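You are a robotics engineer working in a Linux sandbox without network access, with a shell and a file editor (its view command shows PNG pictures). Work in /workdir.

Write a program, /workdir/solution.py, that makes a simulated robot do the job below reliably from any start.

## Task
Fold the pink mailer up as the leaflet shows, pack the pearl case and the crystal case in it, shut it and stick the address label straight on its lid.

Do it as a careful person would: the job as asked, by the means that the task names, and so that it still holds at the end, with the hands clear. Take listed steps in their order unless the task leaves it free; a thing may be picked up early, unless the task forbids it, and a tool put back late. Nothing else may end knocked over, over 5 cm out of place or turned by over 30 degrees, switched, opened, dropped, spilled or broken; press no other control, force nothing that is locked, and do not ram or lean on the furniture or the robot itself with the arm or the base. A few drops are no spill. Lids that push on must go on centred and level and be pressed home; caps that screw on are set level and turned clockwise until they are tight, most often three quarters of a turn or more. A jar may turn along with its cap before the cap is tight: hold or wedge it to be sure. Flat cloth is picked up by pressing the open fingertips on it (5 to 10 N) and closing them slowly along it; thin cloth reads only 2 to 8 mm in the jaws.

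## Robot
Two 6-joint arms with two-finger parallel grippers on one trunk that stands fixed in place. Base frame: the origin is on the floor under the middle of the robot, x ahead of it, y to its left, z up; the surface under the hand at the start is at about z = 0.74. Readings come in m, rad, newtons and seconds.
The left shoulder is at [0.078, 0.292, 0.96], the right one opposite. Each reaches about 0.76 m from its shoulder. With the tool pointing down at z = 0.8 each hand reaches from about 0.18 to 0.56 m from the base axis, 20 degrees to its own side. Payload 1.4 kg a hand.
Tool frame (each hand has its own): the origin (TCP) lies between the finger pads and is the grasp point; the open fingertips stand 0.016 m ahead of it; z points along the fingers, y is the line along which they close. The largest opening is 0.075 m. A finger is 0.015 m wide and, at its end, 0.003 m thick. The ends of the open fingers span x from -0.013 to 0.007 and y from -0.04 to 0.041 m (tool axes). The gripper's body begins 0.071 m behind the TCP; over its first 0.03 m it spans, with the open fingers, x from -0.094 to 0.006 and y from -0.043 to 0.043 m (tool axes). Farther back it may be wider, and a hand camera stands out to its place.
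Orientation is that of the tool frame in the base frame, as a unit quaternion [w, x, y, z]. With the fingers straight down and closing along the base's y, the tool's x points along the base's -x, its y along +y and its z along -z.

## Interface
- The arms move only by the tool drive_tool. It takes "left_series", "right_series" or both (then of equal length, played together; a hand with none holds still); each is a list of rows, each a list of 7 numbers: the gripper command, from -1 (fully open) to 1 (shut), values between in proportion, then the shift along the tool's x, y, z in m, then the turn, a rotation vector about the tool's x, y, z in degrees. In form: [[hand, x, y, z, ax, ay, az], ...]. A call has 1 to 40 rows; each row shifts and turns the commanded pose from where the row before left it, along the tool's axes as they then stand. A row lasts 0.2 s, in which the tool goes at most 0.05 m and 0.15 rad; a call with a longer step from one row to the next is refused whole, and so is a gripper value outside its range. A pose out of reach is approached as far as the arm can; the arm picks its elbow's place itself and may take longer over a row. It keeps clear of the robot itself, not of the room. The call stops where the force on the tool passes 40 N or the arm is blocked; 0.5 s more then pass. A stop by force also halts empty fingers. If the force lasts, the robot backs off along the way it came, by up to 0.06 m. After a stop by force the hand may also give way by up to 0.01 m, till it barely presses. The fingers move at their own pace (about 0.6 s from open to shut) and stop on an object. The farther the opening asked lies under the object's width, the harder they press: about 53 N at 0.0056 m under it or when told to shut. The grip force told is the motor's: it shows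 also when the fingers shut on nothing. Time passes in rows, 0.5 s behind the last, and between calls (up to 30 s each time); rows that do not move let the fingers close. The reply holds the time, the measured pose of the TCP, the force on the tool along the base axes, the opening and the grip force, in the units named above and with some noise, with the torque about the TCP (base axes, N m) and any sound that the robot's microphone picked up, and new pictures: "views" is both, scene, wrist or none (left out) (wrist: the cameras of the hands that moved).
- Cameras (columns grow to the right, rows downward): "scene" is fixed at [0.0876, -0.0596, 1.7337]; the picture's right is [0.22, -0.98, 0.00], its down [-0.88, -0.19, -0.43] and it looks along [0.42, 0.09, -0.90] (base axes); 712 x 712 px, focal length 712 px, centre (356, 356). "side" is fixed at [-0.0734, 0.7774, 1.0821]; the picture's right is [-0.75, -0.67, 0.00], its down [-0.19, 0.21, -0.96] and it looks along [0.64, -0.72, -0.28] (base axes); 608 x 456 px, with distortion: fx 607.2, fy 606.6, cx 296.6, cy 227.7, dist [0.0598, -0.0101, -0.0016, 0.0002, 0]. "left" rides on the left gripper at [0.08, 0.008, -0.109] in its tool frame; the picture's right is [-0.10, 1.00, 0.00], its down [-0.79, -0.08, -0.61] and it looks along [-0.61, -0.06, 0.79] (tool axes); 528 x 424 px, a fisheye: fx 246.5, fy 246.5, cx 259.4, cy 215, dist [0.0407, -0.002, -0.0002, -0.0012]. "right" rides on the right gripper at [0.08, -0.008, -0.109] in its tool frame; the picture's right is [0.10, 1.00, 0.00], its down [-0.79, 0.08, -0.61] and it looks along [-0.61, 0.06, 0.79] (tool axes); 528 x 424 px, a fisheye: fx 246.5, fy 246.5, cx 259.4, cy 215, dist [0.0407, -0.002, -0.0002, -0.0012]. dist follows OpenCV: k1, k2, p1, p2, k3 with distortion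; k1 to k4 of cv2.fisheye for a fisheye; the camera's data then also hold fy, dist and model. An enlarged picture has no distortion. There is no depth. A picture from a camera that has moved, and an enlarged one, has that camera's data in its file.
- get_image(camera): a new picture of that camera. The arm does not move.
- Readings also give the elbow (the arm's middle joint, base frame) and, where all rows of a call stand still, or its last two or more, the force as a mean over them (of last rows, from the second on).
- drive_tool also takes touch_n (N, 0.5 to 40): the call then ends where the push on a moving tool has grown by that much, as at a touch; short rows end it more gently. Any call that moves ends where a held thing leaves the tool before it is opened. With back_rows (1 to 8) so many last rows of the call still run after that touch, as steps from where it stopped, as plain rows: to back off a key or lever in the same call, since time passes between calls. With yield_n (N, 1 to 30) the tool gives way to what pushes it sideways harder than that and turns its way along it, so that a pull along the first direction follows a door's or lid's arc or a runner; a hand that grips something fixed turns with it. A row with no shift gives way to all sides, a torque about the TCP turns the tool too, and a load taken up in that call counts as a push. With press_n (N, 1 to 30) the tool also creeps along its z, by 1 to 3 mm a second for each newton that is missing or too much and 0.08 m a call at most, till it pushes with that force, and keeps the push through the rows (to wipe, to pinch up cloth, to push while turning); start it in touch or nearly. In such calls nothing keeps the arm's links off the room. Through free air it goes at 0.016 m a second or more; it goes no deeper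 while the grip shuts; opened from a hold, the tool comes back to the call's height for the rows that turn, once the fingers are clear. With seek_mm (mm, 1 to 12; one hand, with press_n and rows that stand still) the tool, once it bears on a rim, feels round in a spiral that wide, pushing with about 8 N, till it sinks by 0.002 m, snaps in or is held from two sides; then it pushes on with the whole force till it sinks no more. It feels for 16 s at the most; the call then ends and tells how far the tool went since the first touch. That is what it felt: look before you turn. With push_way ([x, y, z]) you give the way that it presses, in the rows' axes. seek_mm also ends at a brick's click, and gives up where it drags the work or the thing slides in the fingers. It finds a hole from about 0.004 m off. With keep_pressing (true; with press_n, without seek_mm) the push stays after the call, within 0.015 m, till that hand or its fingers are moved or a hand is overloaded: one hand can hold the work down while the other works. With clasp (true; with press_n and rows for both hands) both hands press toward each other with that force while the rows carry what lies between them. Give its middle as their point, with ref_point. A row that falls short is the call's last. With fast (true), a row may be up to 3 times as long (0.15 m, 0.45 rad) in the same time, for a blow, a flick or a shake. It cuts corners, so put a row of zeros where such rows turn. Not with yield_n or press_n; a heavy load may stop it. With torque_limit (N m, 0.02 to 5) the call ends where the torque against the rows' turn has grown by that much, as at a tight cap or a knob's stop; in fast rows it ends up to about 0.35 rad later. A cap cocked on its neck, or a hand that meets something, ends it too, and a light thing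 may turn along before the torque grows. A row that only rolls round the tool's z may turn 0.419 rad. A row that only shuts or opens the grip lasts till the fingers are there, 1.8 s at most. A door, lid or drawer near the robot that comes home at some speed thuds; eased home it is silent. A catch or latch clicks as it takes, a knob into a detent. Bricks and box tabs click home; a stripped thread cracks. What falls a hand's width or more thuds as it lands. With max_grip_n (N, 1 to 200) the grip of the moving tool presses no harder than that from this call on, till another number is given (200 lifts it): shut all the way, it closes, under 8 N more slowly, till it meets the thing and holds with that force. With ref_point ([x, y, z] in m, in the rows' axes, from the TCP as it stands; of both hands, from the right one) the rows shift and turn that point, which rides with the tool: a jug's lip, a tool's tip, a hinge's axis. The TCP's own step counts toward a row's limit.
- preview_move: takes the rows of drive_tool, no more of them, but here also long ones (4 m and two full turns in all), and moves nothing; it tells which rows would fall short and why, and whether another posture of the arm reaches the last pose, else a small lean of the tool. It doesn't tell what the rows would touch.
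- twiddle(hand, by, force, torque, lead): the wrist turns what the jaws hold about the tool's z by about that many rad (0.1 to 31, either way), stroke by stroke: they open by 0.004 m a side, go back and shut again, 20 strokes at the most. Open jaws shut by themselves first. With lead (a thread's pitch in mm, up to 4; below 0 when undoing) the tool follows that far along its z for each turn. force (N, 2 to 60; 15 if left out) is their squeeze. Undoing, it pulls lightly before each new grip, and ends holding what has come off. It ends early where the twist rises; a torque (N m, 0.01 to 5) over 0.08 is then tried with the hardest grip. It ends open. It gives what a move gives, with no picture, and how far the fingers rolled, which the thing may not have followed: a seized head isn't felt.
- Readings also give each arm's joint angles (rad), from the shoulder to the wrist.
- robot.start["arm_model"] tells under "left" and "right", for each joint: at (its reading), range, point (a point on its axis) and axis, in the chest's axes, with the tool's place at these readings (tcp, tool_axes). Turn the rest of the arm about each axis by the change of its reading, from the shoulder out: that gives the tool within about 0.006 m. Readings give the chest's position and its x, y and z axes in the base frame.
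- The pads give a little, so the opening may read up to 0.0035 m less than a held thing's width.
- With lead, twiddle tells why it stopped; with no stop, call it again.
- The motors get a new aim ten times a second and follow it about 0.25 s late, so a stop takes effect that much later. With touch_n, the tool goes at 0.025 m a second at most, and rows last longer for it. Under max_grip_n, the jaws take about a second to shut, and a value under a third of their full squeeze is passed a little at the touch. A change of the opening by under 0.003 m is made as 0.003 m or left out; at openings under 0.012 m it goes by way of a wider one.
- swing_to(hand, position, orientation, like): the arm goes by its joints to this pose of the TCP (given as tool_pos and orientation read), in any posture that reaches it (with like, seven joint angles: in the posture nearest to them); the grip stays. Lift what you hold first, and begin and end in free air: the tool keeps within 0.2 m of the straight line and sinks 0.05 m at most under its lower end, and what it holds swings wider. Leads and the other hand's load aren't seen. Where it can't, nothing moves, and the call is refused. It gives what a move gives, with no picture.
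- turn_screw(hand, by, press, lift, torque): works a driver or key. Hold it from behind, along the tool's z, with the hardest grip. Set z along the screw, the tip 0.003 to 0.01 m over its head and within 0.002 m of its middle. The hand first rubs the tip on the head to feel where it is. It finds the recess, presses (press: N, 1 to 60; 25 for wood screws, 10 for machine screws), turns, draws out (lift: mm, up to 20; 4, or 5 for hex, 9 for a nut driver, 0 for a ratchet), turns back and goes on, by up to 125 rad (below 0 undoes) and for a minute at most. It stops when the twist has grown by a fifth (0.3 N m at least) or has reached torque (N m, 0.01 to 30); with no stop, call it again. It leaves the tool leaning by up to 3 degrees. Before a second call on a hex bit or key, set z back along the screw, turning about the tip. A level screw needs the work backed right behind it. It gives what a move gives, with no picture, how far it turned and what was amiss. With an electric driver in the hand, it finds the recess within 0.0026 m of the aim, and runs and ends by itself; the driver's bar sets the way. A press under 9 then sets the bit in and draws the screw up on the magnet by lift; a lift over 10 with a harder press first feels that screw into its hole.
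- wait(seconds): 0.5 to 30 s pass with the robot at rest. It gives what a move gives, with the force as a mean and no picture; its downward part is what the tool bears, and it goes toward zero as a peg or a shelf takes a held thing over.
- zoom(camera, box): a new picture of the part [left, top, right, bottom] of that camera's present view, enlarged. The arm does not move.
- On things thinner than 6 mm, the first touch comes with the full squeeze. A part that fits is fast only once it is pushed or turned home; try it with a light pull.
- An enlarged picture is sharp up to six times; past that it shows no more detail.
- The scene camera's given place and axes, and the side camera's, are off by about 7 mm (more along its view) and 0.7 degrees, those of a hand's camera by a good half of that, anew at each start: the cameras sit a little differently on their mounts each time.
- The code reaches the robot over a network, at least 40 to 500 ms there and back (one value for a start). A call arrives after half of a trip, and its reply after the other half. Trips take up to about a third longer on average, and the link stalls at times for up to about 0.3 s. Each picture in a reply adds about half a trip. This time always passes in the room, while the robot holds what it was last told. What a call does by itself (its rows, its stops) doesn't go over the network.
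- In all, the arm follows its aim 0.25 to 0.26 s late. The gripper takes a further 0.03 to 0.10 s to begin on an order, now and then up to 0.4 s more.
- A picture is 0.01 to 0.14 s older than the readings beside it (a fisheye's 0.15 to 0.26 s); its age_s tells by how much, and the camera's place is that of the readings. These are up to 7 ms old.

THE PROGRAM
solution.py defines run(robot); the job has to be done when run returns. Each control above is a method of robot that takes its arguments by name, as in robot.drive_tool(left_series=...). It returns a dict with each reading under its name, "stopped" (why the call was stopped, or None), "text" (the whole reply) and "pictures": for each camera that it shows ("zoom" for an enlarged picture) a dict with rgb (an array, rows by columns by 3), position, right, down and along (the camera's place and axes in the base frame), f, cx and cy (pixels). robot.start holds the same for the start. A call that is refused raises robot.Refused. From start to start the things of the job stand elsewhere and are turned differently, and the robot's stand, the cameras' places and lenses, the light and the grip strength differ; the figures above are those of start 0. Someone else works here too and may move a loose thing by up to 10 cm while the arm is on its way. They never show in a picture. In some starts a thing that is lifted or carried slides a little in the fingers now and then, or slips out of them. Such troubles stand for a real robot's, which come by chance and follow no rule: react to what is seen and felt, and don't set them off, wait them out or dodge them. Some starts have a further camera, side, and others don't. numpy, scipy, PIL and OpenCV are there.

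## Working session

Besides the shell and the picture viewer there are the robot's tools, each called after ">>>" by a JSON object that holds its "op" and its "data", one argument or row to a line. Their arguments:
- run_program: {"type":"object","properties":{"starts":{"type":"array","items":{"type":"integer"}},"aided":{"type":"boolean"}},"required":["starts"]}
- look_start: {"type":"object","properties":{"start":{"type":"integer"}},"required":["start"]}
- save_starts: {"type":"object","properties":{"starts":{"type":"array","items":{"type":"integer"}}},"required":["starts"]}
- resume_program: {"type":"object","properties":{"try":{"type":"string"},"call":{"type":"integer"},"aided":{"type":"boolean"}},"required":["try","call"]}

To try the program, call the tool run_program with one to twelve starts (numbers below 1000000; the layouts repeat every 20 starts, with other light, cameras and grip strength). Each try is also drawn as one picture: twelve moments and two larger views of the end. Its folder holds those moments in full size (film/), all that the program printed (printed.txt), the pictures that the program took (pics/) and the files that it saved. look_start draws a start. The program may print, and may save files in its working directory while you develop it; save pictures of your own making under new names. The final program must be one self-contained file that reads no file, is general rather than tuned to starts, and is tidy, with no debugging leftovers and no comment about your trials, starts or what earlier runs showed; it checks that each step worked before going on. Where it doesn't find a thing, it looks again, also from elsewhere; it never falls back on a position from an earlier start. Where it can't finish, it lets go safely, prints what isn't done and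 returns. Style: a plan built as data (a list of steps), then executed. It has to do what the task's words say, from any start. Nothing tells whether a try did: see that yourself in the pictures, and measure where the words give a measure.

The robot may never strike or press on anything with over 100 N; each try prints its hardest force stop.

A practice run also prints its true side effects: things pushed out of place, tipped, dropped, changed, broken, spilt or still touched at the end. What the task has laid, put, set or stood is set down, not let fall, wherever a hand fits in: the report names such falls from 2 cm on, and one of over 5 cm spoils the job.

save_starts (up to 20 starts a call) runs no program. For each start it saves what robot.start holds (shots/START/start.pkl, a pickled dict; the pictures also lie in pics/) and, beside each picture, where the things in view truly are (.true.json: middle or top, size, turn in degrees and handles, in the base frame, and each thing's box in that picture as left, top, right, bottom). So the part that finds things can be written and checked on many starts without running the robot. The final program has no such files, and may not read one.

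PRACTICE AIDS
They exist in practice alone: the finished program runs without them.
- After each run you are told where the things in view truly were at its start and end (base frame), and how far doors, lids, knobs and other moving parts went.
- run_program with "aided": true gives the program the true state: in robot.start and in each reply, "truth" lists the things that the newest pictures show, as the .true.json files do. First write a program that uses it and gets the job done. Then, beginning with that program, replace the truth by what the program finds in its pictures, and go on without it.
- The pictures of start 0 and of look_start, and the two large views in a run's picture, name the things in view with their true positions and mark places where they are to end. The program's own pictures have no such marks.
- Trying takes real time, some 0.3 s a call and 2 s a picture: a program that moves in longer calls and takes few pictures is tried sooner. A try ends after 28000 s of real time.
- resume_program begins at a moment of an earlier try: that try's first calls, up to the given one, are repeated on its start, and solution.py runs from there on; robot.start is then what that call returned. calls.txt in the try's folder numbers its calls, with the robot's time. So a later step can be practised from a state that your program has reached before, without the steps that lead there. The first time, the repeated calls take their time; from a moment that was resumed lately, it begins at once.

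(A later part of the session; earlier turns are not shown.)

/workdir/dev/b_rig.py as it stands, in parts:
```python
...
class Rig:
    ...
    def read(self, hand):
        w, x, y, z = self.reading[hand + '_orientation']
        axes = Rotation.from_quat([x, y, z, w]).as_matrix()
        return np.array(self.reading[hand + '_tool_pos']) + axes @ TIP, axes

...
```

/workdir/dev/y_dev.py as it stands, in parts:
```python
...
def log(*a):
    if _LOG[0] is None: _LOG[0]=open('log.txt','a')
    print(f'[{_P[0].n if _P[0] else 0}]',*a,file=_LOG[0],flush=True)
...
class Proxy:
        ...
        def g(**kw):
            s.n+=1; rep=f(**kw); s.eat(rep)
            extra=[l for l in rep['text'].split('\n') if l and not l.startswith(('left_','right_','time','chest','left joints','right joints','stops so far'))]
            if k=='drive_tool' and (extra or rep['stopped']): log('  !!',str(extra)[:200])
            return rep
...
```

```bash
cd /workdir/dev; ls -t ../runs | head -12; W=190 ./seg 077_start28 385 450
```

```text
077_start37
077_start28
077_start21
077_start38
077_start31
077_start32
076_start28
076_start36
076_start33
076_start21
075_start28
074_start28
[387] look 341,3,-92 d3,1,1 e-2,1,-0.5 q0.89 b=33 lbe=96/92
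[387] === step 13 lock the left side wall cpu 51
[387] room [  0.341   0.003 -91.509] -> [  0.36  -0.02 -90.  ] rating 14
[388] . l L -18,-39,23 e 0,-2,-1 F -1.8,-0.9,9.8 g2  | box 24,19,1 2 t0 
[391] look 358,-20,-90 d-2,0,0 e-2,1,0.1 q0.88 
[393] gR 1.3,0.4,0.0 q0.83
[394] . r L -41,-56,23 e 0,-2,-1 F -0.9,-2.5,10.0 g2 | R 89,62,32 e -0,-0,0 F -1.2,-0.3,0.7 g26  | box 1,2,1 -0 t0 
[395] . r L -41,-56,23 e 0,-2,-1 F -1.9,-0.3,9.6 g2 | R 89,62,32 e -0,-0,-1 F 0.4,0.1,1.0 g2  | box 1,2,1 -0 t0 
[396] . r L -41,-56,23 e 1,-2,-1 F -0.9,-1.5,10.5 g2 | R 89,29,25 e -1,-2,-1 F -0.6,0.9,1.3 g2  | box 1,2,1 -0 t0 b=91 rbe=90
[397] . r L -41,-56,23 e 1,-2,-1 F -1.3,-0.2,8.1 g2 | R 89,28,24 e -0,-2,-2 F 1.4,0.5,6.1 g2  | box 1,2,1 -0 t0 
[398] . l L -41,-67,92 e 1,-0,-2 F 0.7,1.3,-0.9 g24 | R 89,28,24 e -0,-2,-2 F -1.0,0.9,7.4 g2 apart 21 | box 1,2,1 -0 t0 
[400] . r R 100,31,24 e 1,-2,-2 F 0.4,-1.1,6.3 g2  | box 1,2,2 -0 t0 rbe=63
[403] look 358,-22,-90 d-0,-2,-0 e-2,-1,-0.2 q0.85 b=91 rfe=101/96 rbe=71/63
[405] gL -1.5,0.2,0.0 q0.75
[406] . l R 98,32,25 e 1,-2,-2 F -0.8,0.5,5.4 g2 | L -209,-1,7 e 1,-1,-0 F -0.4,0.8,1.1 g0  | box -1,2,2 0 t0 
[407] . -93.5,-0.5,59.0 e 0.8,-0.5,0.4 r 0.1,-0.3,0.2 F -1,-1,2 g53 box 0.3,2.0,1.0 0.2 o 90.5 t 7.5 i 38.1 sum 45.6 ears 96.3 91.8 f 82.1 b 91.0
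[408] . -79.0,1.1,50.5 e 2.6,1.1,4.1 r 0.7,-0.9,-0.1 F -0,0,3 g44 box 0.3,2.0,1.0 0.2 o 90.5 t 21.1 i 57.4 sum 78.5 ears 96.3 92.0 f 82.1 b 91.0
[409] . -76.5,2.3,31.3 e 2.5,2.3,1.3 r 0.5,-1.0,0.4 F -1,-1,1 g32 box 0.3,2.0,1.0 1.2 o 90.4 t 21.9 i 112.0 sum 133.9 ears 96.3 92.3 f 82.1 b 91.0
[410] . -78.9,1.5,27.6 e 2.7,1.5,0.5 r 0.5,-0.9,0.3 F -1,-1,1 g23 box 1.3,1.0,1.0 1.2 o 89.9 t 20.0 i 130.9 sum 150.9 ears 89.5 92.3 f 82.1 b 91.0
[411] !! ['stopped in row 3 (left hand): the held thing left the tool; the commanded pose is now the measured one']
[412] . -82.7,0.6,27.5 e 2.7,0.6,0.1 r -0.0,-1.0,-0.1 F 1,-0,-1 g14 box 1.3,1.0,2.0 1.2 o 90.4 t 39.3 i 127.5 sum 166.8 ears 89.9 91.3 f 82.1 b 91.0
[413] !! ['stopped in row 4 (left hand): the held thing left the tool; the commanded pose is now the measured one']
[414] . -85.5,2.6,27.6 e 3.0,2.6,1.6 r 0.4,-0.9,0.3 F 2,2,1 g8 box 0.3,2.0,2.0 1.2 o 90.5 t 55.2 i 123.2 sum 178.4 ears 89.9 90.0 f 82.1 b 91.0
[414] TROUBLE the left wall has got away
[420] look 355,-21,-89 d-3,1,2 e-3,0,0.3 q0.63 b=91 lfe=50 lbe=30/90 lo=92 lt=147 li=138 rfe=101/96 rbe=71/64
[421] . r R 99,31,24 e 0,-3,-2 F -1.1,2.0,5.4 g2  | box 0,2,2 -0 t0 lbe=90
[424] look 355,-21,-89 d-1,-0,-0 e-2,0,0.3 q0.66 b=91 lbe=29/90 lo=105 rfe=101/96 rbe=65
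[426] gL 1.1,2.0,0.0 q0.52
[427] . l R 99,31,24 e 0,-3,-2 F -0.7,0.3,4.9 g2 | L -209,-0,6 e 1,-0,-1 F -1.0,-0.1,0.3 g0  | box 0,2,2 1 t0 li=73 lo=52 lt=28
[428] . l R 99,31,24 e 0,-3,-2 F -0.5,1.1,5.8 g2 | L -96,-0,58 e -1,-0,-0 F -0.6,-0.2,0.2 g53  | box 1,2,2 1 t0 lfe=88 lo=60
[429] . l R 99,31,24 e 0,-3,-2 F 0.4,0.8,5.5 g2 | L -84,0,46 e -3,0,-0 F -0.6,0.3,1.0 g44  | box 1,1,2 1 t0 li=75 lo=77
[430] . -78.3,0.6,30.7 e 0.7,0.6,0.7 r 0.1,-0.4,0.0 F -1,0,0 g34 box 2.3,1.4,1.0 0.7 o 85.6 t 35.3 i 99.0 sum 134.3 ears 88.6 89.5 f 82.4 b 91.4
[431] !! ['stopped in row 5 (left hand): the held thing left the tool; the commanded pose is now the measured one']
[432] . -80.3,-0.2,28.4 e 1.3,-0.2,1.3 r 0.1,-0.4,-0.3 F -0,-0,1 g23 box 2.3,1.4,1.0 0.7 o 88.7 t 35.8 i 116.4 sum 152.2 ears 89.2 89.5 f 82.4 b 91.4
[433] . -83.9,0.1,28.7 e 1.6,0.1,1.2 r 0.2,-0.6,-0.3 F 1,1,-0 g13 box 2.3,0.4,1.0 0.7 o 90.2 t 43.3 i 124.5 sum 167.8 ears 89.7 90.0 f 82.4 b 91.4
[434] . -86.4,0.8,27.9 e 2.1,0.8,1.9 r 0.2,-0.7,-0.0 F 2,2,-2 g7 box 2.3,1.4,1.0 0.7 o 90.5 t 54.0 i 125.3 sum 179.3 ears 89.9 89.9 f 82.4 b 91.4
[434] TROUBLE the left wall has got away
[435] !! ['stopped in row 1 (left hand): the held thing left the tool; the commanded pose is now the measured one']
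[436] !! ['stopped in row 2 (left hand): the held thing left the tool; the commanded pose is now the measured one']
[442] look 351,-23,-87 d-3,-2,1 e-3,-2,0.6 q0.69 b=89 lfe=107 lbe=31/90 lo=101 lt=153 li=137 rfe=102/96
[443] . r R 99,31,24 e -0,-2,-2 F -1.9,2.2,5.0 g2  | box -0,3,1 -1 t0 
[446] look 351,-21,-88 d-0,1,-1 e-3,1,0.0 q0.68 b=90 lbe=115/90 lt=129 li=119 rfe=102/96 rbe=64
[448] gL -2.1,2.1,0.0 q0.58
[449] . l R 100,32,24 e 0,-2,-2 F -0.9,1.1,5.9 g2 | L -210,1,6 e 0,1,-1 F 1.0,-0.0,0.2 g0  | box 1,3,1 -0 t0 li=73 lo=52
[450] . l R 100,32,24 e 0,-2,-2 F 0.2,0.2,5.5 g2 | L -95,-0,58 e -0,-0,-0 F 0.6,0.8,1.2 g53  | box 1,3,1 -0 t0 lo=60 lw=4
```

```bash
cd /workdir/dev; cat g_room.py; diff <(sed -n '/^def flip/,/^def sweep/p' snaps/b/m_moves.py) <(sed -n '/^def flip/,/^def sweep/p' m_moves.py); grep -n "def lookout" -A3 snaps/b/p_job.py
```

```text
# ---------------------------------------------------------------- the room that the hands have

Block = namedtuple('Block', 'pose size foot', defaults=(0.0,))
BEAM = [Block((0.085, 0, 0), (0.17, 0.86, 0.085), 0.06), Block((0.0, 0, 0), (0.18, 0.3, 0.6))] + [
    Block((0.078, y, 0), (0.09, 0.1, 0.15), 0.14) for y in (-0.292, 0.292)]
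HULL = np.array(  # balls that fill the hand: x, y, z from the fingertips' middle, radius (mm), and which finger they ride on
    [(85, 0, -134, 20, 0), (40, 0, -138, 9, 0), (-43, 0, -125, 30, 0), (-43, 0, -190, 34, 0)]
    + [(x, side * 35, z, 15, 0) for side in (-1, 1) for x, z in ((-3, -98), (-44, -98), (-84, -93))]
    + [(x, side * y, z, r, side) for side in (-1, 1) for x, y, z, r in (
        (1, 1, -4, 5), (1, 3, -24, 7), (-20, 3, -24, 6), (-2, 7, -48, 11), (-44, 7, -52, 10), (-4, 14, -76, 15), (-82, 14, -78, 16))], float)
BALLS = HULL[:, 3] / 1000
FINGERTIPS = HULL[:, 2] > -10
LEAN_BACK = 0.4     # how far things that stand on the table give way per m of height; the leaflet leans back by more


def hull(tips, axes, gaps):
    """The middles of the hand's balls."""
    local = HULL[:, :3] / 1000 + np.asarray(gaps)[..., None, None] / 2 * HULL[:, 4:] * Y
    return tips[..., None, :] + local @ np.swapaxes(axes, -1, -2)


def apart(arms, poses):
    """How far the two hands and wrists are from each other at these poses: {hand: (tips, axes, gaps)}."""
    balls = []
    for hand, (tips, axes, gaps) in poses.items():
        (_, _, joint, wrist, _), _ = arms[hand].chain(arms[hand].posture(tips, axes))
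        motor = unit(np.cross(wrist - joint, np.cross(UP, wrist - arms[hand].foot)))
        balls.append(np.concatenate([hull(tips, axes, gaps), np.stack([joint, wrist, wrist + 0.07 * motor], -2)], -2))
    radii = np.r_[BALLS, 0.038, 0.036, 0.036]
    gaps = np.linalg.norm(balls[0][..., None, :] - balls[1][..., None, :, :], axis=-1) - radii[:, None] - radii
    return np.nan_to_num(gaps, nan=1.0).min((-1, -2))


def from_blocks(blocks, points):
    """How far points are from the nearest of these upright blocks; negative inside."""
    least = np.full(points.shape[:-1], 1.0)
    for pose, size, foot in blocks:
        origin, axes = placed(pose)
        out = np.abs((points - origin) @ axes - (foot + size[2] / 2) * UP) - np.array(size) / 2
        least = np.minimum(least, np.linalg.norm(np.maximum(out, 0), axis=-1) + np.minimum(out.max(-1), 0))
    return least


def depth_in(mask):
    """How far each cell of the map lies inside the mask; negative outside."""
    return (distance_transform_edt(mask) - distance_transform_edt(~mask)) * CELL


def on_map(chart, points):
    return map_coordinates(chart, np.moveaxis(points[..., :2] - GRID[0, 0, :2], -1, 0) / CELL, order=1, mode='nearest')


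def disc(radius):
    return cv2.getStructuringElement(cv2.MORPH_ELLIPSE, (2 * int(radius / CELL) + 1,) * 2)


class Room:
    """A map of the bare table top, and the things on it that must not be touched."""

    def __init__(self, views, mailer, feeder):
        self.feeder = feeder
        bare = np.any([view.from_above(view.colours.wood) > 0.5 for view in views], 0).astype(np.uint8)
        bare = cv2.morphologyEx(bare, cv2.MORPH_OPEN, disc(0.005))
        corners = (in_room(mailer, np.c_[OUTLINE, 0 * OUTLINE[:, 0]]) - GRID[0, 0])[:, 1::-1] / CELL
        blank = cv2.fillPoly(np.zeros_like(bare), [corners.round().astype(np.int32)], 1)
        _, parts = cv2.connectedComponents(bare | cv2.dilate(blank, disc(0.005)) | (from_blocks([feeder], GRID) < 0.02))
        top = cv2.morphologyEx((parts == parts[blank > 0][0]).astype(np.uint8), cv2.MORPH_CLOSE, disc(0.045)) > 0
        self.top = depth_in(top)
        self.open = depth_in(top | (GRID[..., 0] < 0.3))

    def clearance(self, points):
        """How far points are from the feeder, from the robot's body and from whatever else stands on the table."""
        return np.minimum(from_blocks(BEAM + [self.feeder], points), on_map(self.open, points) + LEAN_BACK * (points[..., 2] - TABLE))
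4c4
<     inset, press, squeezed = 3, 12, 0.03
---
>     press, squeezed = 16, 0.03
9,10c9,10
<     def heel(beyond, height, force=NONE, rows=1):
<         return aim(hinge + out * (length + beyond) + (height - 1.6) * UP, axes(-4), length + inset, out, force, rows)
---
>     def heel(height, force=0, rows=1):
>         return aim(hinge + out * (length + 2.5) + (height - 1.6) * UP, axes(-2), length + 16.5, out, rows=rows)._replace(push=push(-force * UP))
12,28c12,26
<     def toe(angle, gap, force, height=0, rows=1):
<         return aim(hinge - out * inset + height * UP, axes(angle), gap, -out, -force * UP, rows)
< 
<     def gap():
<         return length + min(if_small(job.rig.gap(hand) * 1000 - length, 9), inset)
< 
<     last = toe(most + 2, length, 0)
<     yield spare(hand, last._replace(tip=last.tip - 0.01 * out))
<     yield approach(hand, heel(3, 60))
<     yield go(hand, heel(3, 4), rest=2, settle=True)
<     yield go(hand, heel(3, 0, -2 * UP), heel(-2, 0, -2 * UP - 1.5 * out, 7), rest=1)
<     hinge = hinge + out * if_small((job.fingertip(hand) - heel(0, 0).tip) @ out * 1000, 12)
<     yield go(hand, toe(-1.5, length + inset, press)._replace(push=push(-press * UP)), rest=1)
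<     yield go(hand, Aim(gap=squeezed), rest=4, max_grip_n=11)
<     span = gap()
<     yield go(hand, *[toe(a, span - inset * (1 - np.cos(np.radians(a))) - a / 30, press)._replace(gap=squeezed)
<                      for a in np.linspace(2, most, most // 3)], rest=1)
---
>     def toe(angle, force, opened=0, height=0, rows=1):
>         span = inset * np.cos(np.radians(angle)) + np.sqrt(length ** 2 - (inset * np.sin(np.radians(angle))) ** 2) - angle / 30
>         one = aim(spot + height * UP, axes(angle), span + opened, -out, -force * UP, rows)
>         return one if opened else one._replace(gap=squeezed)
> 
>     inset, spot = 10, hinge - 14 * out
>     yield spare(hand, toe(most + 2, 0, 1))
>     yield approach(hand, heel(60))
>     yield go(hand, heel(4), rest=2, settle=True)
>     yield go(hand, heel(0, rows=2), heel(0, press), rest=1)
>     yield go(hand, Aim(gap=squeezed), rest=6, max_grip_n=8)
>     inset += if_small(1000 * job.rig.gap(hand) - length - inset, 18)
>     spot = hinge + out * (if_small((1000 * job.fingertip(hand) - hinge) @ out - (length - inset) / 2, 9) - inset)
>     yield go(hand, *[toe(a, press) for a in (-1.5, 0, 2, 4)])
>     yield go(hand, *[toe(a, np.interp(a, [10, 25], [press, 5 + most / 5])) for a in np.linspace(6, most, most // 3)], rest=1, max_grip_n=13)
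30,32c28,29
<     span = gap()
<     yield go(hand, toe(most / 2, span, 0.6 * press)._replace(gap=squeezed), swing=0.08)
<     yield leave(hand, toe(most / 2, span + 12, 0, 3, 3), toe(most / 2, span + 12, 0, 60), max_grip_n=200)
---
>     yield go(hand, toe(most / 2, 0.6 * press), swing=0.08)
>     yield leave(hand, toe(most / 2, 0, 10, 3, 3), toe(most / 2, 0, 10, 60), max_grip_n=200)
35c32
< def sweep(job, hand, name, along, body, lean, last, pin_at, pin_axes, force):
---
> def sweep(job, hand, name, along, body, lean, gap, last, pin_at, pin_axes, force):
62:    def lookout(self, hand):
63-        return Aim(np.array([0.35, np.clip(self.poses['mailer'][1], -0.1, 0.1) + SIGN[hand] * 0.25, 0.94]), DOWN,
64-                   0.0 if hand in self.carried else OPENING)
65-
```

```bash
cd /workdir/dev; ls ../runs/077_start28 | head -40; sed -n '412,416p' ../runs/077_start28/calls.txt | cut -c1-600; grep -h -B1 "got away" ../runs/07[3-7]*/log.txt | cut -c1-200
```

```text
calls.txt
ck_01.pkl
ck_02.pkl
ck_03.pkl
ck_04.pkl
ck_05.pkl
ck_06.pkl
ck_07.pkl
ck_08.pkl
ck_09.pkl
ck_10.pkl
ck_11.pkl
ck_12.pkl
ck_13.pkl
ck_14.pkl
ck_15.pkl
ck_16.pkl
ck_17.pkl
ck_18.pkl
ck_19.pkl
ck_20.pkl
film
film.png
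log.txt
looks.pkl
pics
printed.txt
solution.py
412 933.2 s drive_tool
413 936.4 s drive_tool
414 937.7 s drive_tool
415 940.6 s drive_tool
416 943.6 s drive_tool
[490]    . -85.1,1.9,28.3 e 3.4,1.9,2.3 r 0.4,-0.7,-0.4 F 5,-0,3 g7 box 1.9,-1.8,1.0 -0.2 o 90.6 t 51.8 i 126.7 sum 178.5 ears 90.0 90.0 f 81.2 b 91.2
[490]   TROUBLE the left wall has got away
--
[511]    . -88.9,1.6,26.5 e -0.4,1.6,0.5 r 0.3,-0.2,0.2 F 2,1,0 g7 box 0.6,-1.0,1.0 1.2 o 90.5 t 54.6 i 124.7 sum 179.3 ears 89.9 89.9 f 81.6 b 90.8
[511]   TROUBLE the left wall has got away
--
[531]    . -85.8,3.1,28.1 e 2.7,3.1,2.1 r 0.5,-0.6,0.1 F -0,-0,2 g8 box 1.7,0.5,1.0 0.6 o 90.5 t 54.9 i 123.2 sum 178.1 ears 89.9 90.0 f 81.6 b 91.2
[531]   TROUBLE the left wall has got away
--
[606]    . -85.3,1.4,27.7 e 3.2,1.4,1.7 r 0.2,-0.5,-0.5 F 3,2,-1 g7 box 1.9,0.6,1.0 -0.4 o 90.3 t 60.4 i 119.3 sum 179.7 ears 89.8 89.7 f 81.4 b 91.1
[606]   TROUBLE the left wall has got away
--
[414]    . -85.5,2.6,27.6 e 3.0,2.6,1.6 r 0.4,-0.9,0.3 F 2,2,1 g8 box 0.3,2.0,2.0 1.2 o 90.5 t 55.2 i 123.2 sum 178.4 ears 89.9 90.0 f 82.1 b 91.0
[414]   TROUBLE the left wall has got away
--
[434]    . -86.4,0.8,27.9 e 2.1,0.8,1.9 r 0.2,-0.7,-0.0 F 2,2,-2 g7 box 2.3,1.4,1.0 0.7 o 90.5 t 54.0 i 125.3 sum 179.3 ears 89.9 89.9 f 82.4 b 91.4
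[434]   TROUBLE the left wall has got away
--
[678]    . -87.6,0.6,26.8 e 0.9,0.6,0.8 r 0.4,-0.3,0.1 F 1,1,1 g8 box -1.1,1.6,2.0 0.1 o 90.2 t 63.2 i 116.7 sum 179.9 ears 89.7 89.7 f 82.0 b 90.9
[678]   TROUBLE the left wall has got away
--
[698]    . -87.4,1.0,26.9 e 1.1,1.0,0.9 r -0.1,-0.5,0.3 F 2,1,1 g7 box 0.7,2.0,2.0 1.1 o 90.2 t 62.0 i 117.7 sum 179.7 ears 89.7 89.7 f 82.3 b 91.5
[698]   TROUBLE the left wall has got away
```

```bash
cd /workdir/dev; W=190 ./seg 077_start21 478 607 | cut -c1-190 | head -120
```

```text
[480] look 375,-2,-90 d-0,-0,0 e-1,1,-0.8 q0.85 b=91 rbe=66
[482] gL -3.7,-4.3,0.0 q0.73
[483] . l R 100,33,23 e 1,-1,-3 F -0.4,-0.1,7.8 g2 | L -210,-2,9 e -0,-2,2 F -0.4,-0.5,-0.5 g0  | box 1,1,1 1 t0 
[484] . l R 100,33,23 e 1,-1,-3 F -0.6,-0.4,7.5 g2 | L -93,-0,63 e 1,-0,4 F 0.1,1.0,1.7 g53  | box 1,0,1 1 t0 li=56 lo=75 lt=12
[485] . -79.4,0.7,51.9 e 2.1,0.7,5.4 r 0.5,-0.8,-0.5 F -1,-0,3 g44 box 0.9,0.2,1.0 0.8 o 82.1 t 12.3 i 74.4 sum 86.7 ears 96.1 93.1 f 81.2 b 91.2
[486] . -75.2,1.2,34.6 e 3.8,1.2,4.6 r 0.8,-0.9,0.1 F 1,1,2 g35 box 0.9,0.2,1.0 0.8 o 88.8 t 9.2 i 117.5 sum 126.7 ears 95.2 93.1 f 81.2 b 91.2
[487] . -77.3,1.1,31.6 e 4.4,1.1,4.5 r 0.7,-1.1,-0.2 F 0,-1,2 g24 box 1.9,0.2,1.0 0.8 o 90.3 t 9.6 i 135.3 sum 144.9 ears 89.8 93.1 f 81.2 b 91.2
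[488] !! ['stopped in row 4 (left hand): the held thing left the tool; the commanded pose is now the measured one']
[489] . -81.7,1.2,29.9 e 3.7,1.2,2.5 r 0.3,-1.0,-0.1 F 2,-2,2 g15 box 1.9,-1.8,1.0 -0.2 o 90.4 t 34.9 i 128.2 sum 163.1 ears 89.9 91.9 f 81.2 b 91.2
[490] . -85.1,1.9,28.3 e 3.4,1.9,2.3 r 0.4,-0.7,-0.4 F 5,-0,3 g7 box 1.9,-1.8,1.0 -0.2 o 90.6 t 51.8 i 126.7 sum 178.5 ears 90.0 90.0 f 81.2 b 91.2
[490] TROUBLE the left wall has got away
[491] !! ['stopped in row 1 (left hand): the held thing left the tool; the commanded pose is now the measured one']
[497] look 370,-3,-89 d-5,-1,0 e-1,0,-0.3 q0.63 b=90 lfe=0 lo=68 lt=41 li=27 rfe=102/97 rbe=68/63
[498] . r R 101,31,24 e 2,-2,-2 F -0.1,2.0,3.8 g2  | box 1,1,1 -1 t0 lbe=90
[501] look 370,-4,-90 d-0,-1,-1 e-1,-0,-0.2 q0.68 f=86/82 b=90 lo=51 lt=68 rfe=104/97 rbe=67/62
[503] gL 0.3,-1.2,0.0 q0.58
[504] . l R 99,33,24 e 2,-2,-2 F -1.3,1.0,4.1 g2 | L -209,-1,7 e 1,-1,-0 F -0.5,-0.2,0.4 g0  | box -0,1,1 0 t0 li=74 lo=51 lt=26
[505] . l R 99,33,24 e 2,-2,-2 F -0.8,-0.6,4.8 g2 | L -97,-1,58 e -3,-1,-0 F -1.8,-0.2,-0.4 g53  | box -0,1,1 0 t0 lfe=88 lo=61
[506] . -83.5,-0.1,46.4 e -2.0,-0.1,0.0 r 0.0,0.2,-0.1 F -1,0,1 g44 box 0.6,1.0,1.0 0.2 o 80.3 t 25.4 i 74.4 sum 99.8 ears 88.1 90.0 f 81.6 b 90.8
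[507] . -78.6,1.3,30.8 e 0.4,1.3,0.8 r 0.2,-0.4,0.1 F -2,-0,1 g34 box 0.6,-0.0,1.0 0.2 o 88.6 t 33.4 i 100.4 sum 133.8 ears 90.0 90.0 f 81.6 b 90.8
[508] . -81.2,0.1,27.1 e 0.4,0.1,-0.0 r 0.1,-0.3,-0.0 F -1,-1,2 g25 box 1.6,-1.0,1.0 1.2 o 88.7 t 37.1 i 113.9 sum 151.0 ears 89.2 90.0 f 81.6 b 90.8
[509] . -83.7,-0.0,27.5 e 1.8,-0.0,0.0 r 0.2,-0.7,-0.1 F -0,-1,-1 g15 box 1.6,-1.0,1.0 1.2 o 90.2 t 41.1 i 124.1 sum 165.2 ears 89.7 90.0 f 81.6 b 90.8
[510] !! ['stopped in row 4 (left hand): the held thing left the tool; the commanded pose is now the measured one']
[511] . -88.9,1.6,26.5 e -0.4,1.6,0.5 r 0.3,-0.2,0.2 F 2,1,0 g7 box 0.6,-1.0,1.0 1.2 o 90.5 t 54.6 i 124.7 sum 179.3 ears 89.9 89.9 f 81.6 b 90.8
[511] TROUBLE the left wall has got away
[517] look 367,-6,-89 d-4,-2,2 e-0,-0,-0.5 q0.71 b=90 lfe=90 lo=52 lt=66 li=32 rfe=102/97
[518] . r R 101,30,24 e 2,-3,-2 F -0.1,0.3,6.0 g2  | box 1,-1,2 -0 t0 rbe=62
[521] look 365,-7,-90 d-1,-1,-1 e-1,-0,-0.6 q0.70 b=91 rfe=102/97 rbe=66/62
[523] gL -2.8,-2.5,0.0 q0.56
[524] . l R 99,33,24 e 3,-3,-2 F 0.4,0.7,5.5 g2 | L -211,-1,7 e -1,-1,0 F -0.3,-0.7,1.4 g0  | box -0,1,2 1 t0 lo=52 lt=29
[525] . l R 99,33,24 e 3,-3,-2 F -0.2,-0.6,4.7 g2 | L -96,-1,59 e -2,-1,0 F -0.7,-0.7,1.1 g53  | box -0,1,2 1 t0 lo=59
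[526] . l R 99,33,24 e 3,-3,-2 F -0.6,0.3,5.8 g2 | L -82,1,45 e -1,1,-1 F -1.9,0.2,0.8 g44  | box -0,1,1 1 t0 li=76 lo=77
[527] . -77.9,1.6,32.8 e 1.1,1.6,2.8 r 0.3,-0.7,0.2 F -0,1,1 g34 box 0.7,0.5,1.0 0.6 o 85.1 t 33.4 i 98.9 sum 132.3 ears 88.5 89.7 f 81.6 b 91.2
[528] . -79.3,1.5,30.0 e 2.3,1.5,2.9 r 0.4,-0.8,0.1 F 0,2,1 g24 box 0.7,0.5,1.0 0.6 o 88.3 t 37.1 i 112.4 sum 149.5 ears 89.2 89.7 f 81.6 b 91.2
[529] . -82.2,1.0,30.3 e 3.3,1.0,2.9 r 0.4,-1.1,0.0 F -0,-1,0 g14 box 0.7,0.5,2.0 0.6 o 90.1 t 42.0 i 123.8 sum 165.8 ears 89.6 89.7 f 81.6 b 91.2
[530] !! ['stopped in row 4 (left hand): the held thing left the tool; the commanded pose is now the measured one']
[531] . -85.8,3.1,28.1 e 2.7,3.1,2.1 r 0.5,-0.6,0.1 F -0,-0,2 g8 box 1.7,0.5,1.0 0.6 o 90.5 t 54.9 i 123.2 sum 178.1 ears 89.9 90.0 f 81.6 b 91.2
[531] TROUBLE the left wall has got away
[537] look 363,-8,-89 d-2,-0,1 e-1,0,-1.0 q0.75 b=91 lo=53 lt=61 li=40
[538] . r R 101,29,23 e 2,-4,-3 F 2.4,-3.3,9.5 g2  | box 1,-0,1 -1 t0 
[541] look 362,-6,-90 d-1,2,-1 e-1,3,0.1 q0.69 b=91 lbe=81/90 rbe=63
[543] gL -2.0,-4.4,0.0 q0.63
[544] . l R 102,32,23 e 2,-4,-3 F 0.5,-1.5,6.8 g2 | L -210,0,6 e -0,0,-1 F -0.2,-0.5,0.7 g0  | box 3,1,1 1 t0 li=74 lo=52
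[545] . l R 102,32,23 e 2,-4,-3 F -0.2,-1.1,5.6 g2 | L -95,0,58 e -0,0,-0 F 0.2,-1.5,1.0 g53  | box 3,1,2 1 t0 lo=57
[546] . l R 102,32,23 e 2,-4,-3 F 0.3,-0.6,5.5 g2 | L -83,-0,46 e -1,-0,-1 F -0.3,0.6,1.1 g44  | box 3,0,1 1 t0 li=76 lo=72
[547] . -72.4,1.9,36.3 e 6.6,1.9,6.3 r 0.7,-2.0,-0.4 F -5,-4,10 g35 box 3.9,1.1,1.0 -0.1 o 90.9 t 20.3 i 100.6 sum 120.9 ears 112.8 104.6 f 82.7 b 91.6
[548] !! ['stopped in row 3 (left hand): the held thing left the tool; the commanded pose is now the measured one']
[549] . -77.1,2.8,29.8 e 4.6,2.8,2.7 r 0.3,-1.4,-0.1 F -1,-0,1 g23 box 4.9,2.1,1.0 0.9 o 88.4 t 33.0 i 117.7 sum 150.7 ears 89.2 89.4 f 82.7 b 91.6
[550] . -80.5,1.8,30.2 e 5.0,1.8,2.7 r 0.6,-1.5,-0.1 F 1,-1,0 g16 box 4.9,1.1,1.0 0.9 o 90.3 t 38.0 i 127.1 sum 165.1 ears 89.9 89.9 f 82.7 b 91.6
[551] . -82.4,2.1,28.7 e 6.1,2.1,2.7 r 0.6,-1.6,0.0 F 1,-1,2 g9 box 4.9,1.1,1.0 0.9 o 90.5 t 48.3 i 126.5 sum 174.8 ears 89.9 90.1 f 82.7 b 91.6
[553] . -79.0,-0.8,40.5 e 1.6,-0.8,-1.5 r -0.2,-0.5,-0.1 F 0,0,-2 g14 box 3.9,1.1,3.0 1.9 o 89.5 t 42.0 i 120.4 sum 162.4 ears 89.4 89.5 f 82.7 b 91.6
[554] . -79.2,-0.5,46.5 e -0.4,-0.2,-1.4 r 0.2,0.1,0.7 F 1,1,0 g30 box 3.9,2.1,2.0 0.9 o 88.8 t 36.6 i 117.4 sum 154.0 ears 89.3 90.1 f 82.7 b 91.6
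[555] . -79.2,3.6,48.7 e -2.9,-0.5,-1.6 r -0.0,0.6,1.4 F -1,-0,1 g48 box 2.9,3.1,2.0 -0.1 o 88.6 t 38.7 i 115.4 sum 154.1 ears 89.2 90.1 f 82.7 b 91.6
[556] . -75.7,7.2,48.5 e -3.0,-1.9,-2.2 r -0.5,0.5,1.5 F -1,-0,7 g48 box 1.9,6.1,1.0 -2.1 o 89.1 t 50.3 i 104.5 sum 154.8 ears 89.3 90.1 f 82.7 b 91.6
[557] . -76.6,7.1,45.2 e -0.5,0.4,-1.3 r 0.1,-0.4,0.2 F -0,-1,5 g58 box 1.9,6.1,1.0 -2.1 o 89.3 t 50.9 i 113.7 sum 164.6 ears 89.4 89.5 f 82.7 b 91.6
[558] . -77.8,6.9,44.0 e 3.6,0.6,-1.6 r 0.4,-1.7,1.3 F -1,1,4 g58 box 1.9,6.1,1.0 -2.1 o 90.5 t 54.4 i 123.6 sum 178.0 ears 90.0 90.1 f 82.7 b 91.6
[559] . -79.1,5.9,41.2 e 2.3,-0.4,-3.5 r 0.6,-0.8,0.7 F 1,-1,15 g58 box 1.9,6.1,1.0 -2.1 o 90.0 t 70.0 i 110.1 sum 180.1 ears 89.5 89.5 f 82.7 b 91.6
[560] . -80.8,5.5,39.4 e 0.6,-0.8,-5.2 r 0.4,-0.5,1.0 F 1,-2,22 g58 box 1.9,6.1,1.0 -2.1 o 89.9 t 71.2 i 109.0 sum 180.2 ears 89.5 89.5 f 82.7 b 91.6
[561] . -83.7,3.3,36.0 e -2.3,-3.0,-8.6 r 0.1,-0.3,0.8 F 2,-1,26 g58 box 1.9,6.1,1.0 -2.1 o 89.9 t 71.4 i 108.8 sum 180.2 ears 89.5 89.5 f 82.7 b 91.6
[562] . -75.7,7.4,47.1 e -0.9,-0.9,-1.4 r 0.2,0.3,0.0 F 1,0,3 g55 box 1.9,6.1,1.0 -2.1 o 88.4 t 61.4 i 95.0 sum 156.4 ears 89.1 89.5 f 82.7 b 91.6
[563] . -75.3,7.7,48.7 e -2.6,-1.4,-2.0 r -0.2,0.5,0.7 F -1,-1,6 g50 box 1.9,6.1,1.0 -2.1 o 88.2 t 60.6 i 90.4 sum 151.0 ears 89.1 89.5 f 82.7 b 91.6
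[564] . -75.2,6.0,44.8 e 0.9,-0.7,-1.7 r -0.1,-0.2,0.1 F -2,-0,4 g58 box 1.9,6.1,1.0 -2.1 o 88.9 t 64.3 i 99.7 sum 164.0 ears 89.3 89.5 f 82.7 b 91.6
[565] . -77.3,6.2,43.1 e 5.7,0.0,-2.6 r 0.3,-1.6,0.9 F 1,0,4 g58 box 1.9,6.1,1.0 -2.1 o 90.0 t 67.8 i 112.2 sum 180.0 ears 89.5 89.5 f 82.7 b 91.6
[566] . -78.6,5.3,41.0 e 4.3,-0.9,-3.8 r 0.4,-1.5,0.8 F 2,-1,14 g58 box 1.9,6.1,1.0 -2.1 o 89.9 t 70.4 i 109.7 sum 180.1 ears 89.5 89.5 f 82.7 b 91.6
[567] . -81.2,3.3,38.4 e 1.7,-2.9,-6.3 r 0.2,-0.9,0.8 F 2,-2,23 g58 box 1.9,6.1,1.0 -2.1 o 89.9 t 71.3 i 108.9 sum 180.2 ears 89.5 89.5 f 82.7 b 91.6
[568] . -82.6,1.6,35.4 e 0.3,-4.6,-9.4 r -0.1,-0.6,0.8 F 2,-0,27 g58 box 1.9,6.1,1.0 -2.1 o 89.9 t 71.4 i 108.7 sum 180.1 ears 89.5 89.5 f 82.7 b 91.6
[569] . -74.0,8.3,48.0 e 0.8,-0.0,-0.4 r -0.1,-0.0,-0.4 F 2,-0,5 g55 box 1.9,6.1,1.0 -2.1 o 87.9 t 62.9 i 87.7 sum 150.6 ears 89.0 89.4 f 82.7 b 91.6
[570] . -74.3,8.3,50.4 e -1.6,-0.7,-0.3 r -0.1,0.2,0.6 F 1,1,4 g50 box 1.9,6.1,1.0 -1.1 o 87.5 t 56.9 i 89.4 sum 146.3 ears 89.0 89.4 f 82.7 b 91.6
[571] . -73.0,6.4,45.7 e 3.1,-0.3,-0.7 r 0.1,-1.3,0.5 F 0,1,4 g58 box 1.9,6.1,1.0 -2.1 o 88.2 t 59.0 i 96.8 sum 155.8 ears 89.0 89.4 f 82.7 b 91.6
[572] . -76.1,6.1,43.5 e 4.3,-0.3,-2.0 r 0.0,-1.1,0.1 F 0,-0,4 g58 box 1.9,6.1,1.0 -2.1 o 89.6 t 65.8 i 107.6 sum 173.4 ears 89.4 89.5 f 82.7 b 91.6
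[573] . -77.5,5.5,41.0 e 2.9,-0.9,-3.5 r 0.3,-0.7,-0.0 F 1,-0,12 g58 box 1.9,6.1,1.0 -2.1 o 89.4 t 73.7 i 100.7 sum 174.4 ears 89.4 89.5 f 82.7 b 91.6
[574] . -78.7,4.8,39.6 e 1.7,-1.6,-5.0 r 0.1,-0.2,0.2 F 0,-3,21 g58 box 1.9,6.1,1.0 -2.1 o 89.4 t 73.7 i 100.7 sum 174.4 ears 89.4 89.5 f 82.7 b 91.6
[575] . -81.1,2.5,37.2 e -0.7,-3.9,-7.4 r -0.4,0.2,0.0 F 2,-3,26 g58 box 1.9,6.1,1.0 -2.1 o 89.4 t 73.7 i 100.7 sum 174.4 ears 89.4 89.5 f 82.7 b 91.6
[576] . -74.6,7.8,47.4 e 0.2,-0.5,-1.0 r 0.2,0.3,-0.3 F 1,1,4 g55 box 0.9,6.1,1.0 -2.1 o 88.1 t 65.1 i 87.8 sum 152.9 ears 89.1 89.4 f 82.7 b 91.6
[577] . -75.2,7.4,49.8 e -2.5,-1.6,-0.9 r -0.1,0.2,0.4 F -1,-1,6 g50 box 1.9,5.1,1.0 -2.1 o 88.1 t 60.1 i 87.9 sum 148.0 ears 89.1 89.4 f 82.7 b 91.6
[578] . -74.5,5.9,44.9 e 1.7,-0.9,-1.5 r 0.2,-0.3,-0.3 F -0,1,2 g58 box 0.9,5.1,1.0 -1.1 o 88.9 t 66.0 i 95.8 sum 161.8 ears 89.3 89.4 f 82.7 b 91.6
[579] . -77.5,5.5,42.6 e 6.9,-0.6,-3.3 r 0.1,-2.6,0.7 F 2,1,4 g58 box 0.9,6.1,1.0 -2.1 o 90.0 t 69.0 i 110.9 sum 179.9 ears 89.9 89.5 f 82.7 b 91.6
[580] . -77.4,4.0,40.4 e 7.1,-2.2,-4.5 r -0.3,-2.3,0.4 F 1,1,17 g57 box 0.9,6.1,1.0 -2.1 o 89.9 t 70.2 i 109.9 sum 180.1 ears 90.0 89.5 f 82.7 b 91.6
[581] . -79.5,2.0,38.2 e 4.9,-4.2,-6.7 r -0.9,-1.9,0.5 F -0,-0,24 g57 box 0.9,6.1,1.0 -2.1 o 89.9 t 71.3 i 108.8 sum 180.1 ears 90.0 89.5 f 82.7 b 91.6
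[582] . -80.7,0.3,35.2 e 3.7,-5.8,-9.7 r -1.1,-1.8,0.5 F 0,1,27 g57 box 0.9,6.1,1.0 -2.1 o 89.9 t 71.8 i 108.2 sum 180.0 ears 90.0 89.5 f 82.7 b 91.6
[583] . -72.5,8.7,47.1 e 2.3,0.4,-1.3 r 0.1,-0.2,-0.6 F 2,-0,5 g54 box 0.9,6.1,1.0 -2.1 o 87.8 t 66.3 i 80.7 sum 147.0 ears 89.0 89.4 f 82.7 b 91.6
[584] . l R 101,33,23 e 1,-3,-3 F 1.5,0.2,8.0 g2 | L -71,7,88 e 1,-1,-2 F -0.3,1.1,-1.1 g54  | box 1,6,2 -2 t0 li=73 lo=68 lt=41 rbe=60
[589] look 367,-7,-92 d5,-1,-2 e-1,0,-0.2 q0.79 lo=52 lt=34 li=77
[589] TROUBLE the left wall has not clicked home
[592] look 367,-7,-92 d0,0,0 e-1,0,-0.2 q0.79 b=91 lo=52 lt=33 li=78
[593] . r R 100,30,23 e 1,-3,-3 F -1.8,1.5,4.9 g2  | box 0,-0,2 0 t0 rbe=63
[596] look 367,-7,-93 d-1,-0,-0 e-0,-0,-0.6 q0.79 b=90 rbe=68/63
[598] gL -2.0,-3.8,0.0 q0.70
[599] . l R 100,32,23 e 1,-3,-3 F -0.2,1.8,4.0 g2 | L -210,0,7 e -0,0,0 F 0.3,-0.8,0.6 g0  | box 1,1,2 1 t0 lo=52
[600] . l R 100,32,23 e 1,-3,-3 F -0.3,1.6,4.7 g2 | L -94,1,59 e 0,1,0 F -0.5,-1.0,-0.3 g53  | box 1,1,2 1 t1 lo=60
[601] . l R 100,32,23 e 1,-3,-3 F -0.2,0.7,6.3 g2 | L -83,0,45 e -2,0,-2 F -0.7,0.4,0.9 g44  | box 1,1,2 1 t0 lo=74
[602] !! ['stopped in row 6 (left hand): the held thing left the tool; the commanded pose is now the measured one']
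[603] . -77.0,3.1,32.4 e 2.0,3.1,2.4 r 0.7,-0.5,-0.0 F -0,1,0 g33 box 2.8,1.6,1.0 -0.4 o 84.7 t 43.1 i 91.1 sum 134.2 ears 88.6 93.5 f 81.4 b 91.1
[604] . -80.1,1.6,29.2 e 1.5,1.6,2.1 r 0.1,-0.5,0.0 F -0,-2,0 g25 box 2.8,1.6,1.0 -0.4 o 87.6 t 49.8 i 101.0 sum 150.8 ears 89.1 89.4 f 81.4 b 91.1
[605] . -81.8,1.1,30.3 e 3.7,1.1,2.8 r 0.3,-1.0,-0.1 F -0,-1,1 g17 box 2.8,1.6,1.0 -0.4 o 89.0 t 53.0 i 109.6 sum 162.6 ears 89.4 89.4 f 81.4 b 91.1
[606] . -85.3,1.4,27.7 e 3.2,1.4,1.7 r 0.2,-0.5,-0.5 F 3,2,-1 g7 box 1.9,0.6,1.0 -0.4 o 90.3 t 60.4 i 119.3 sum 179.7 ears 89.8 89.7 f 81.4 b 91.1
[606] TROUBLE the left wall has got away
[606] GIVEN UP
[607] !! ['stopped in row 1 (left hand): the held thing left the tool; the commanded pose is now the measured one']
```

```bash
cd /workdir/dev; python3 - <<'E'
import glob,re
for f in sorted(glob.glob('../runs/0[67]*/log.txt')):
    L=open(f).read().split('\n'); step=None
    for i,l in enumerate(L):
        m=re.search(r'=== step (\d+) (.*) cpu',l)
        if m: step=m[2]
        if step and 'lock the' in step:
            h='L' if 'left' in step else 'R'
            m=re.search(r'\. .*?'+h+r' (-?\d+),(-?\d+),(\d+) e \S+ F \S+ g(\d+)',l) or re.search(r'\. (-?[\d.]+),(-?[\d.]+),([\d.]+) e .* g(\d+) box',l)
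            if m and 20<float(m[3])<34 and int(m[4])<=12 and 80<abs(float(m[1]))<95 and abs(float(m[2]))<8:
                print(f[8:20],h,l[:6],m[1],m[3],'g',m[4],l.split('|')[-1][-75:] if '|' in l else l[l.find(' o '):][:42])
E
```

```text
062_start15/ L [359]  -85 28 g 8  box 5,-1,1 -1 t0 lbe=90 lfe=90 li=126 lo=91 lt=51 rbe=66 rfe=74 ri=19
064_start1/l L [498]  -86 28 g 7  box -9,-7,1 3 t0 lbe=90 lfe=90 li=125 lo=90 lt=54 rbe=66 rfe=78 ri=19
064_start1/l R [532]  86 28 g 10 ,-8,1 1 t0 lbe=90 lfe=90 li=97 lo=90 lt=82 rbe=90 rfe=90 ri=128 ro=90 rt=44
064_start15/ L [442]  -86 26 g 8  box -3,-1,1 2 t0 lbe=90 lfe=90 li=127 lo=91 lt=50 rbe=64 rfe=79 ri=23
064_start15/ R [474]  88 27 g 9 ,-0,1 0 t0 lbe=90 lfe=90 li=91 lo=90 lt=88 rbe=90 rfe=90 ri=128 ro=90 rt=46
064_start15/ R [530]  88 28 g 8 4,0,1 1 t0 lbe=90 lfe=90 li=91 lo=90 lt=88 rbe=90 rfe=90 ri=120 ro=90 rt=60
064_start15/ R [587]  90 27 g 7 4,1,1 0 t0 lbe=89 lfe=89 li=91 lo=90 lt=88 rbe=90 rfe=90 ri=115 ro=90 rt=65
064_start15/ R [632]  89 27 g 8 ,1,1 -0 t0 lbe=90 lfe=90 li=92 lo=90 lt=88 rbe=90 rfe=90 ri=113 ro=90 rt=67
065_start15/ R [474]  87 28 g 12 -0,1 -1 t0 lbe=90 lfe=90 li=91 lo=90 lt=88 rbe=90 rfe=90 ri=130 ro=90 rt=40
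065_start15/ R [531]  89 27 g 7 4,1,1 1 t0 lbe=90 lfe=89 li=92 lo=90 lt=88 rbe=90 rfe=90 ri=118 ro=90 rt=62
065_start15/ R [589]  89 28 g 8 4,1,1 0 t0 lbe=90 lfe=90 li=92 lo=90 lt=87 rbe=90 rfe=90 ri=107 ro=90 rt=73
065_start15/ R [702]  88 27 g 7 ,1,2 -0 t0 lbe=90 lfe=90 li=93 lo=90 lt=86 rbe=90 rfe=90 ri=114 ro=90 rt=66
066_start15/ R [475]  87 27 g 11  box -4,-0,1 0 t0 ri=130 rt=40
067_start20/ L [378]  -85 27 g 12  box -5,5,1 2 t0 li=129 lt=41
067_start20/ L [453]  -90 27 g 7  box -6,6,1 2 t0 lbe=109 lfe=107 li=126 lo=88
067_start25/ L [439]  -86 28 g 11  box 5,1,1 1 t0 li=129 lt=43
067_start25/ R [486]  83 30 g 12  box -1,1,1 -1 t0 rt=35
067_start26/ L [421]  -85 29 g 8  box 4,-2,1 -1 t0 lbe=90 li=125 lt=51
067_start26/ R [459]  88 26 g 8  box 3,0,1 -1 t0 
067_start29/ L [412]  -85 27 g 12  box 2,3,1 2 t0 li=129 lt=40
068_start20/ L [378]  -86.1 27.9 g 11  o 90.5 t 42.2 i 128.5 sum 170.7 ears 89.9
069_start20/ L [378]  -86.7 26.9 g 10  o 90.5 t 46.8 i 127.0 sum 173.8 ears 90.0
070_start20/ L [387]  -86.4 27.2 g 11  o 90.5 t 42.1 i 128.6 sum 170.7 ears 89.9
073_start21/ L [533]  -83.9 29.7 g 12  o 90.5 t 34.2 i 132.2 sum 166.4 ears 90.2
073_start31/ L [427]  -87.4 28.8 g 9  o 90.5 t 46.8 i 127.2 sum 174.0 ears 90.0
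073_start31/ R [485]  88 27 g 8  box -92,8,1 -0 t0 ri=72
073_start33/ L [423]  -85.5 28.1 g 9  o 90.5 t 48.1 i 126.9 sum 175.0 ears 90.0
073_start33/ R [473]  86.3 28.3 g 10  o 90.6 t 43.5 i 128.8 sum 172.3 ears 90.2
073_start36/ L [346]  -85.3 26.9 g 10  o 90.5 t 44.8 i 128.0 sum 172.8 ears 90.0
073_start36/ R [396]  82.4 30.2 g 12  o 90.5 t 33.4 i 132.4 sum 165.8 ears 90.1
077_start21/ L [490]  -85.1 28.3 g 7  o 90.6 t 51.8 i 126.7 sum 178.5 ears 90.0
077_start21/ L [511]  -88.9 26.5 g 7  o 90.5 t 54.6 i 124.7 sum 179.3 ears 89.9
077_start21/ L [531]  -85.8 28.1 g 8  o 90.5 t 54.9 i 123.2 sum 178.1 ears 89.9
077_start21/ L [551]  -82.4 28.7 g 9  o 90.5 t 48.3 i 126.5 sum 174.8 ears 89.9
077_start21/ L [606]  -85.3 27.7 g 7  o 90.3 t 60.4 i 119.3 sum 179.7 ears 89.8
077_start28/ L [414]  -85.5 27.6 g 8  o 90.5 t 55.2 i 123.2 sum 178.4 ears 89.9
077_start28/ L [434]  -86.4 27.9 g 7  o 90.5 t 54.0 i 125.3 sum 179.3 ears 89.9
077_start28/ L [457]  -84.6 27.5 g 8  o 90.5 t 52.6 i 124.5 sum 177.1 ears 89.9
077_start28/ R [494]  83.4 28.6 g 12  o 90.5 t 37.2 i 130.9 sum 168.1 ears 90.2
077_start37/ L [623]  -84.8 28.0 g 8  o 90.5 t 51.2 i 125.1 sum 176.3 ears 90.0
077_start37/ L [678]  -87.6 26.8 g 8  o 90.2 t 63.2 i 116.7 sum 179.9 ears 89.7
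077_start37/ L [698]  -87.4 26.9 g 7  o 90.2 t 62.0 i 117.7 sum 179.7 ears 89.7
077_start37/ L [718]  -86.4 27.1 g 8  o 90.2 t 63.3 i 116.5 sum 179.8 ears 89.7
```

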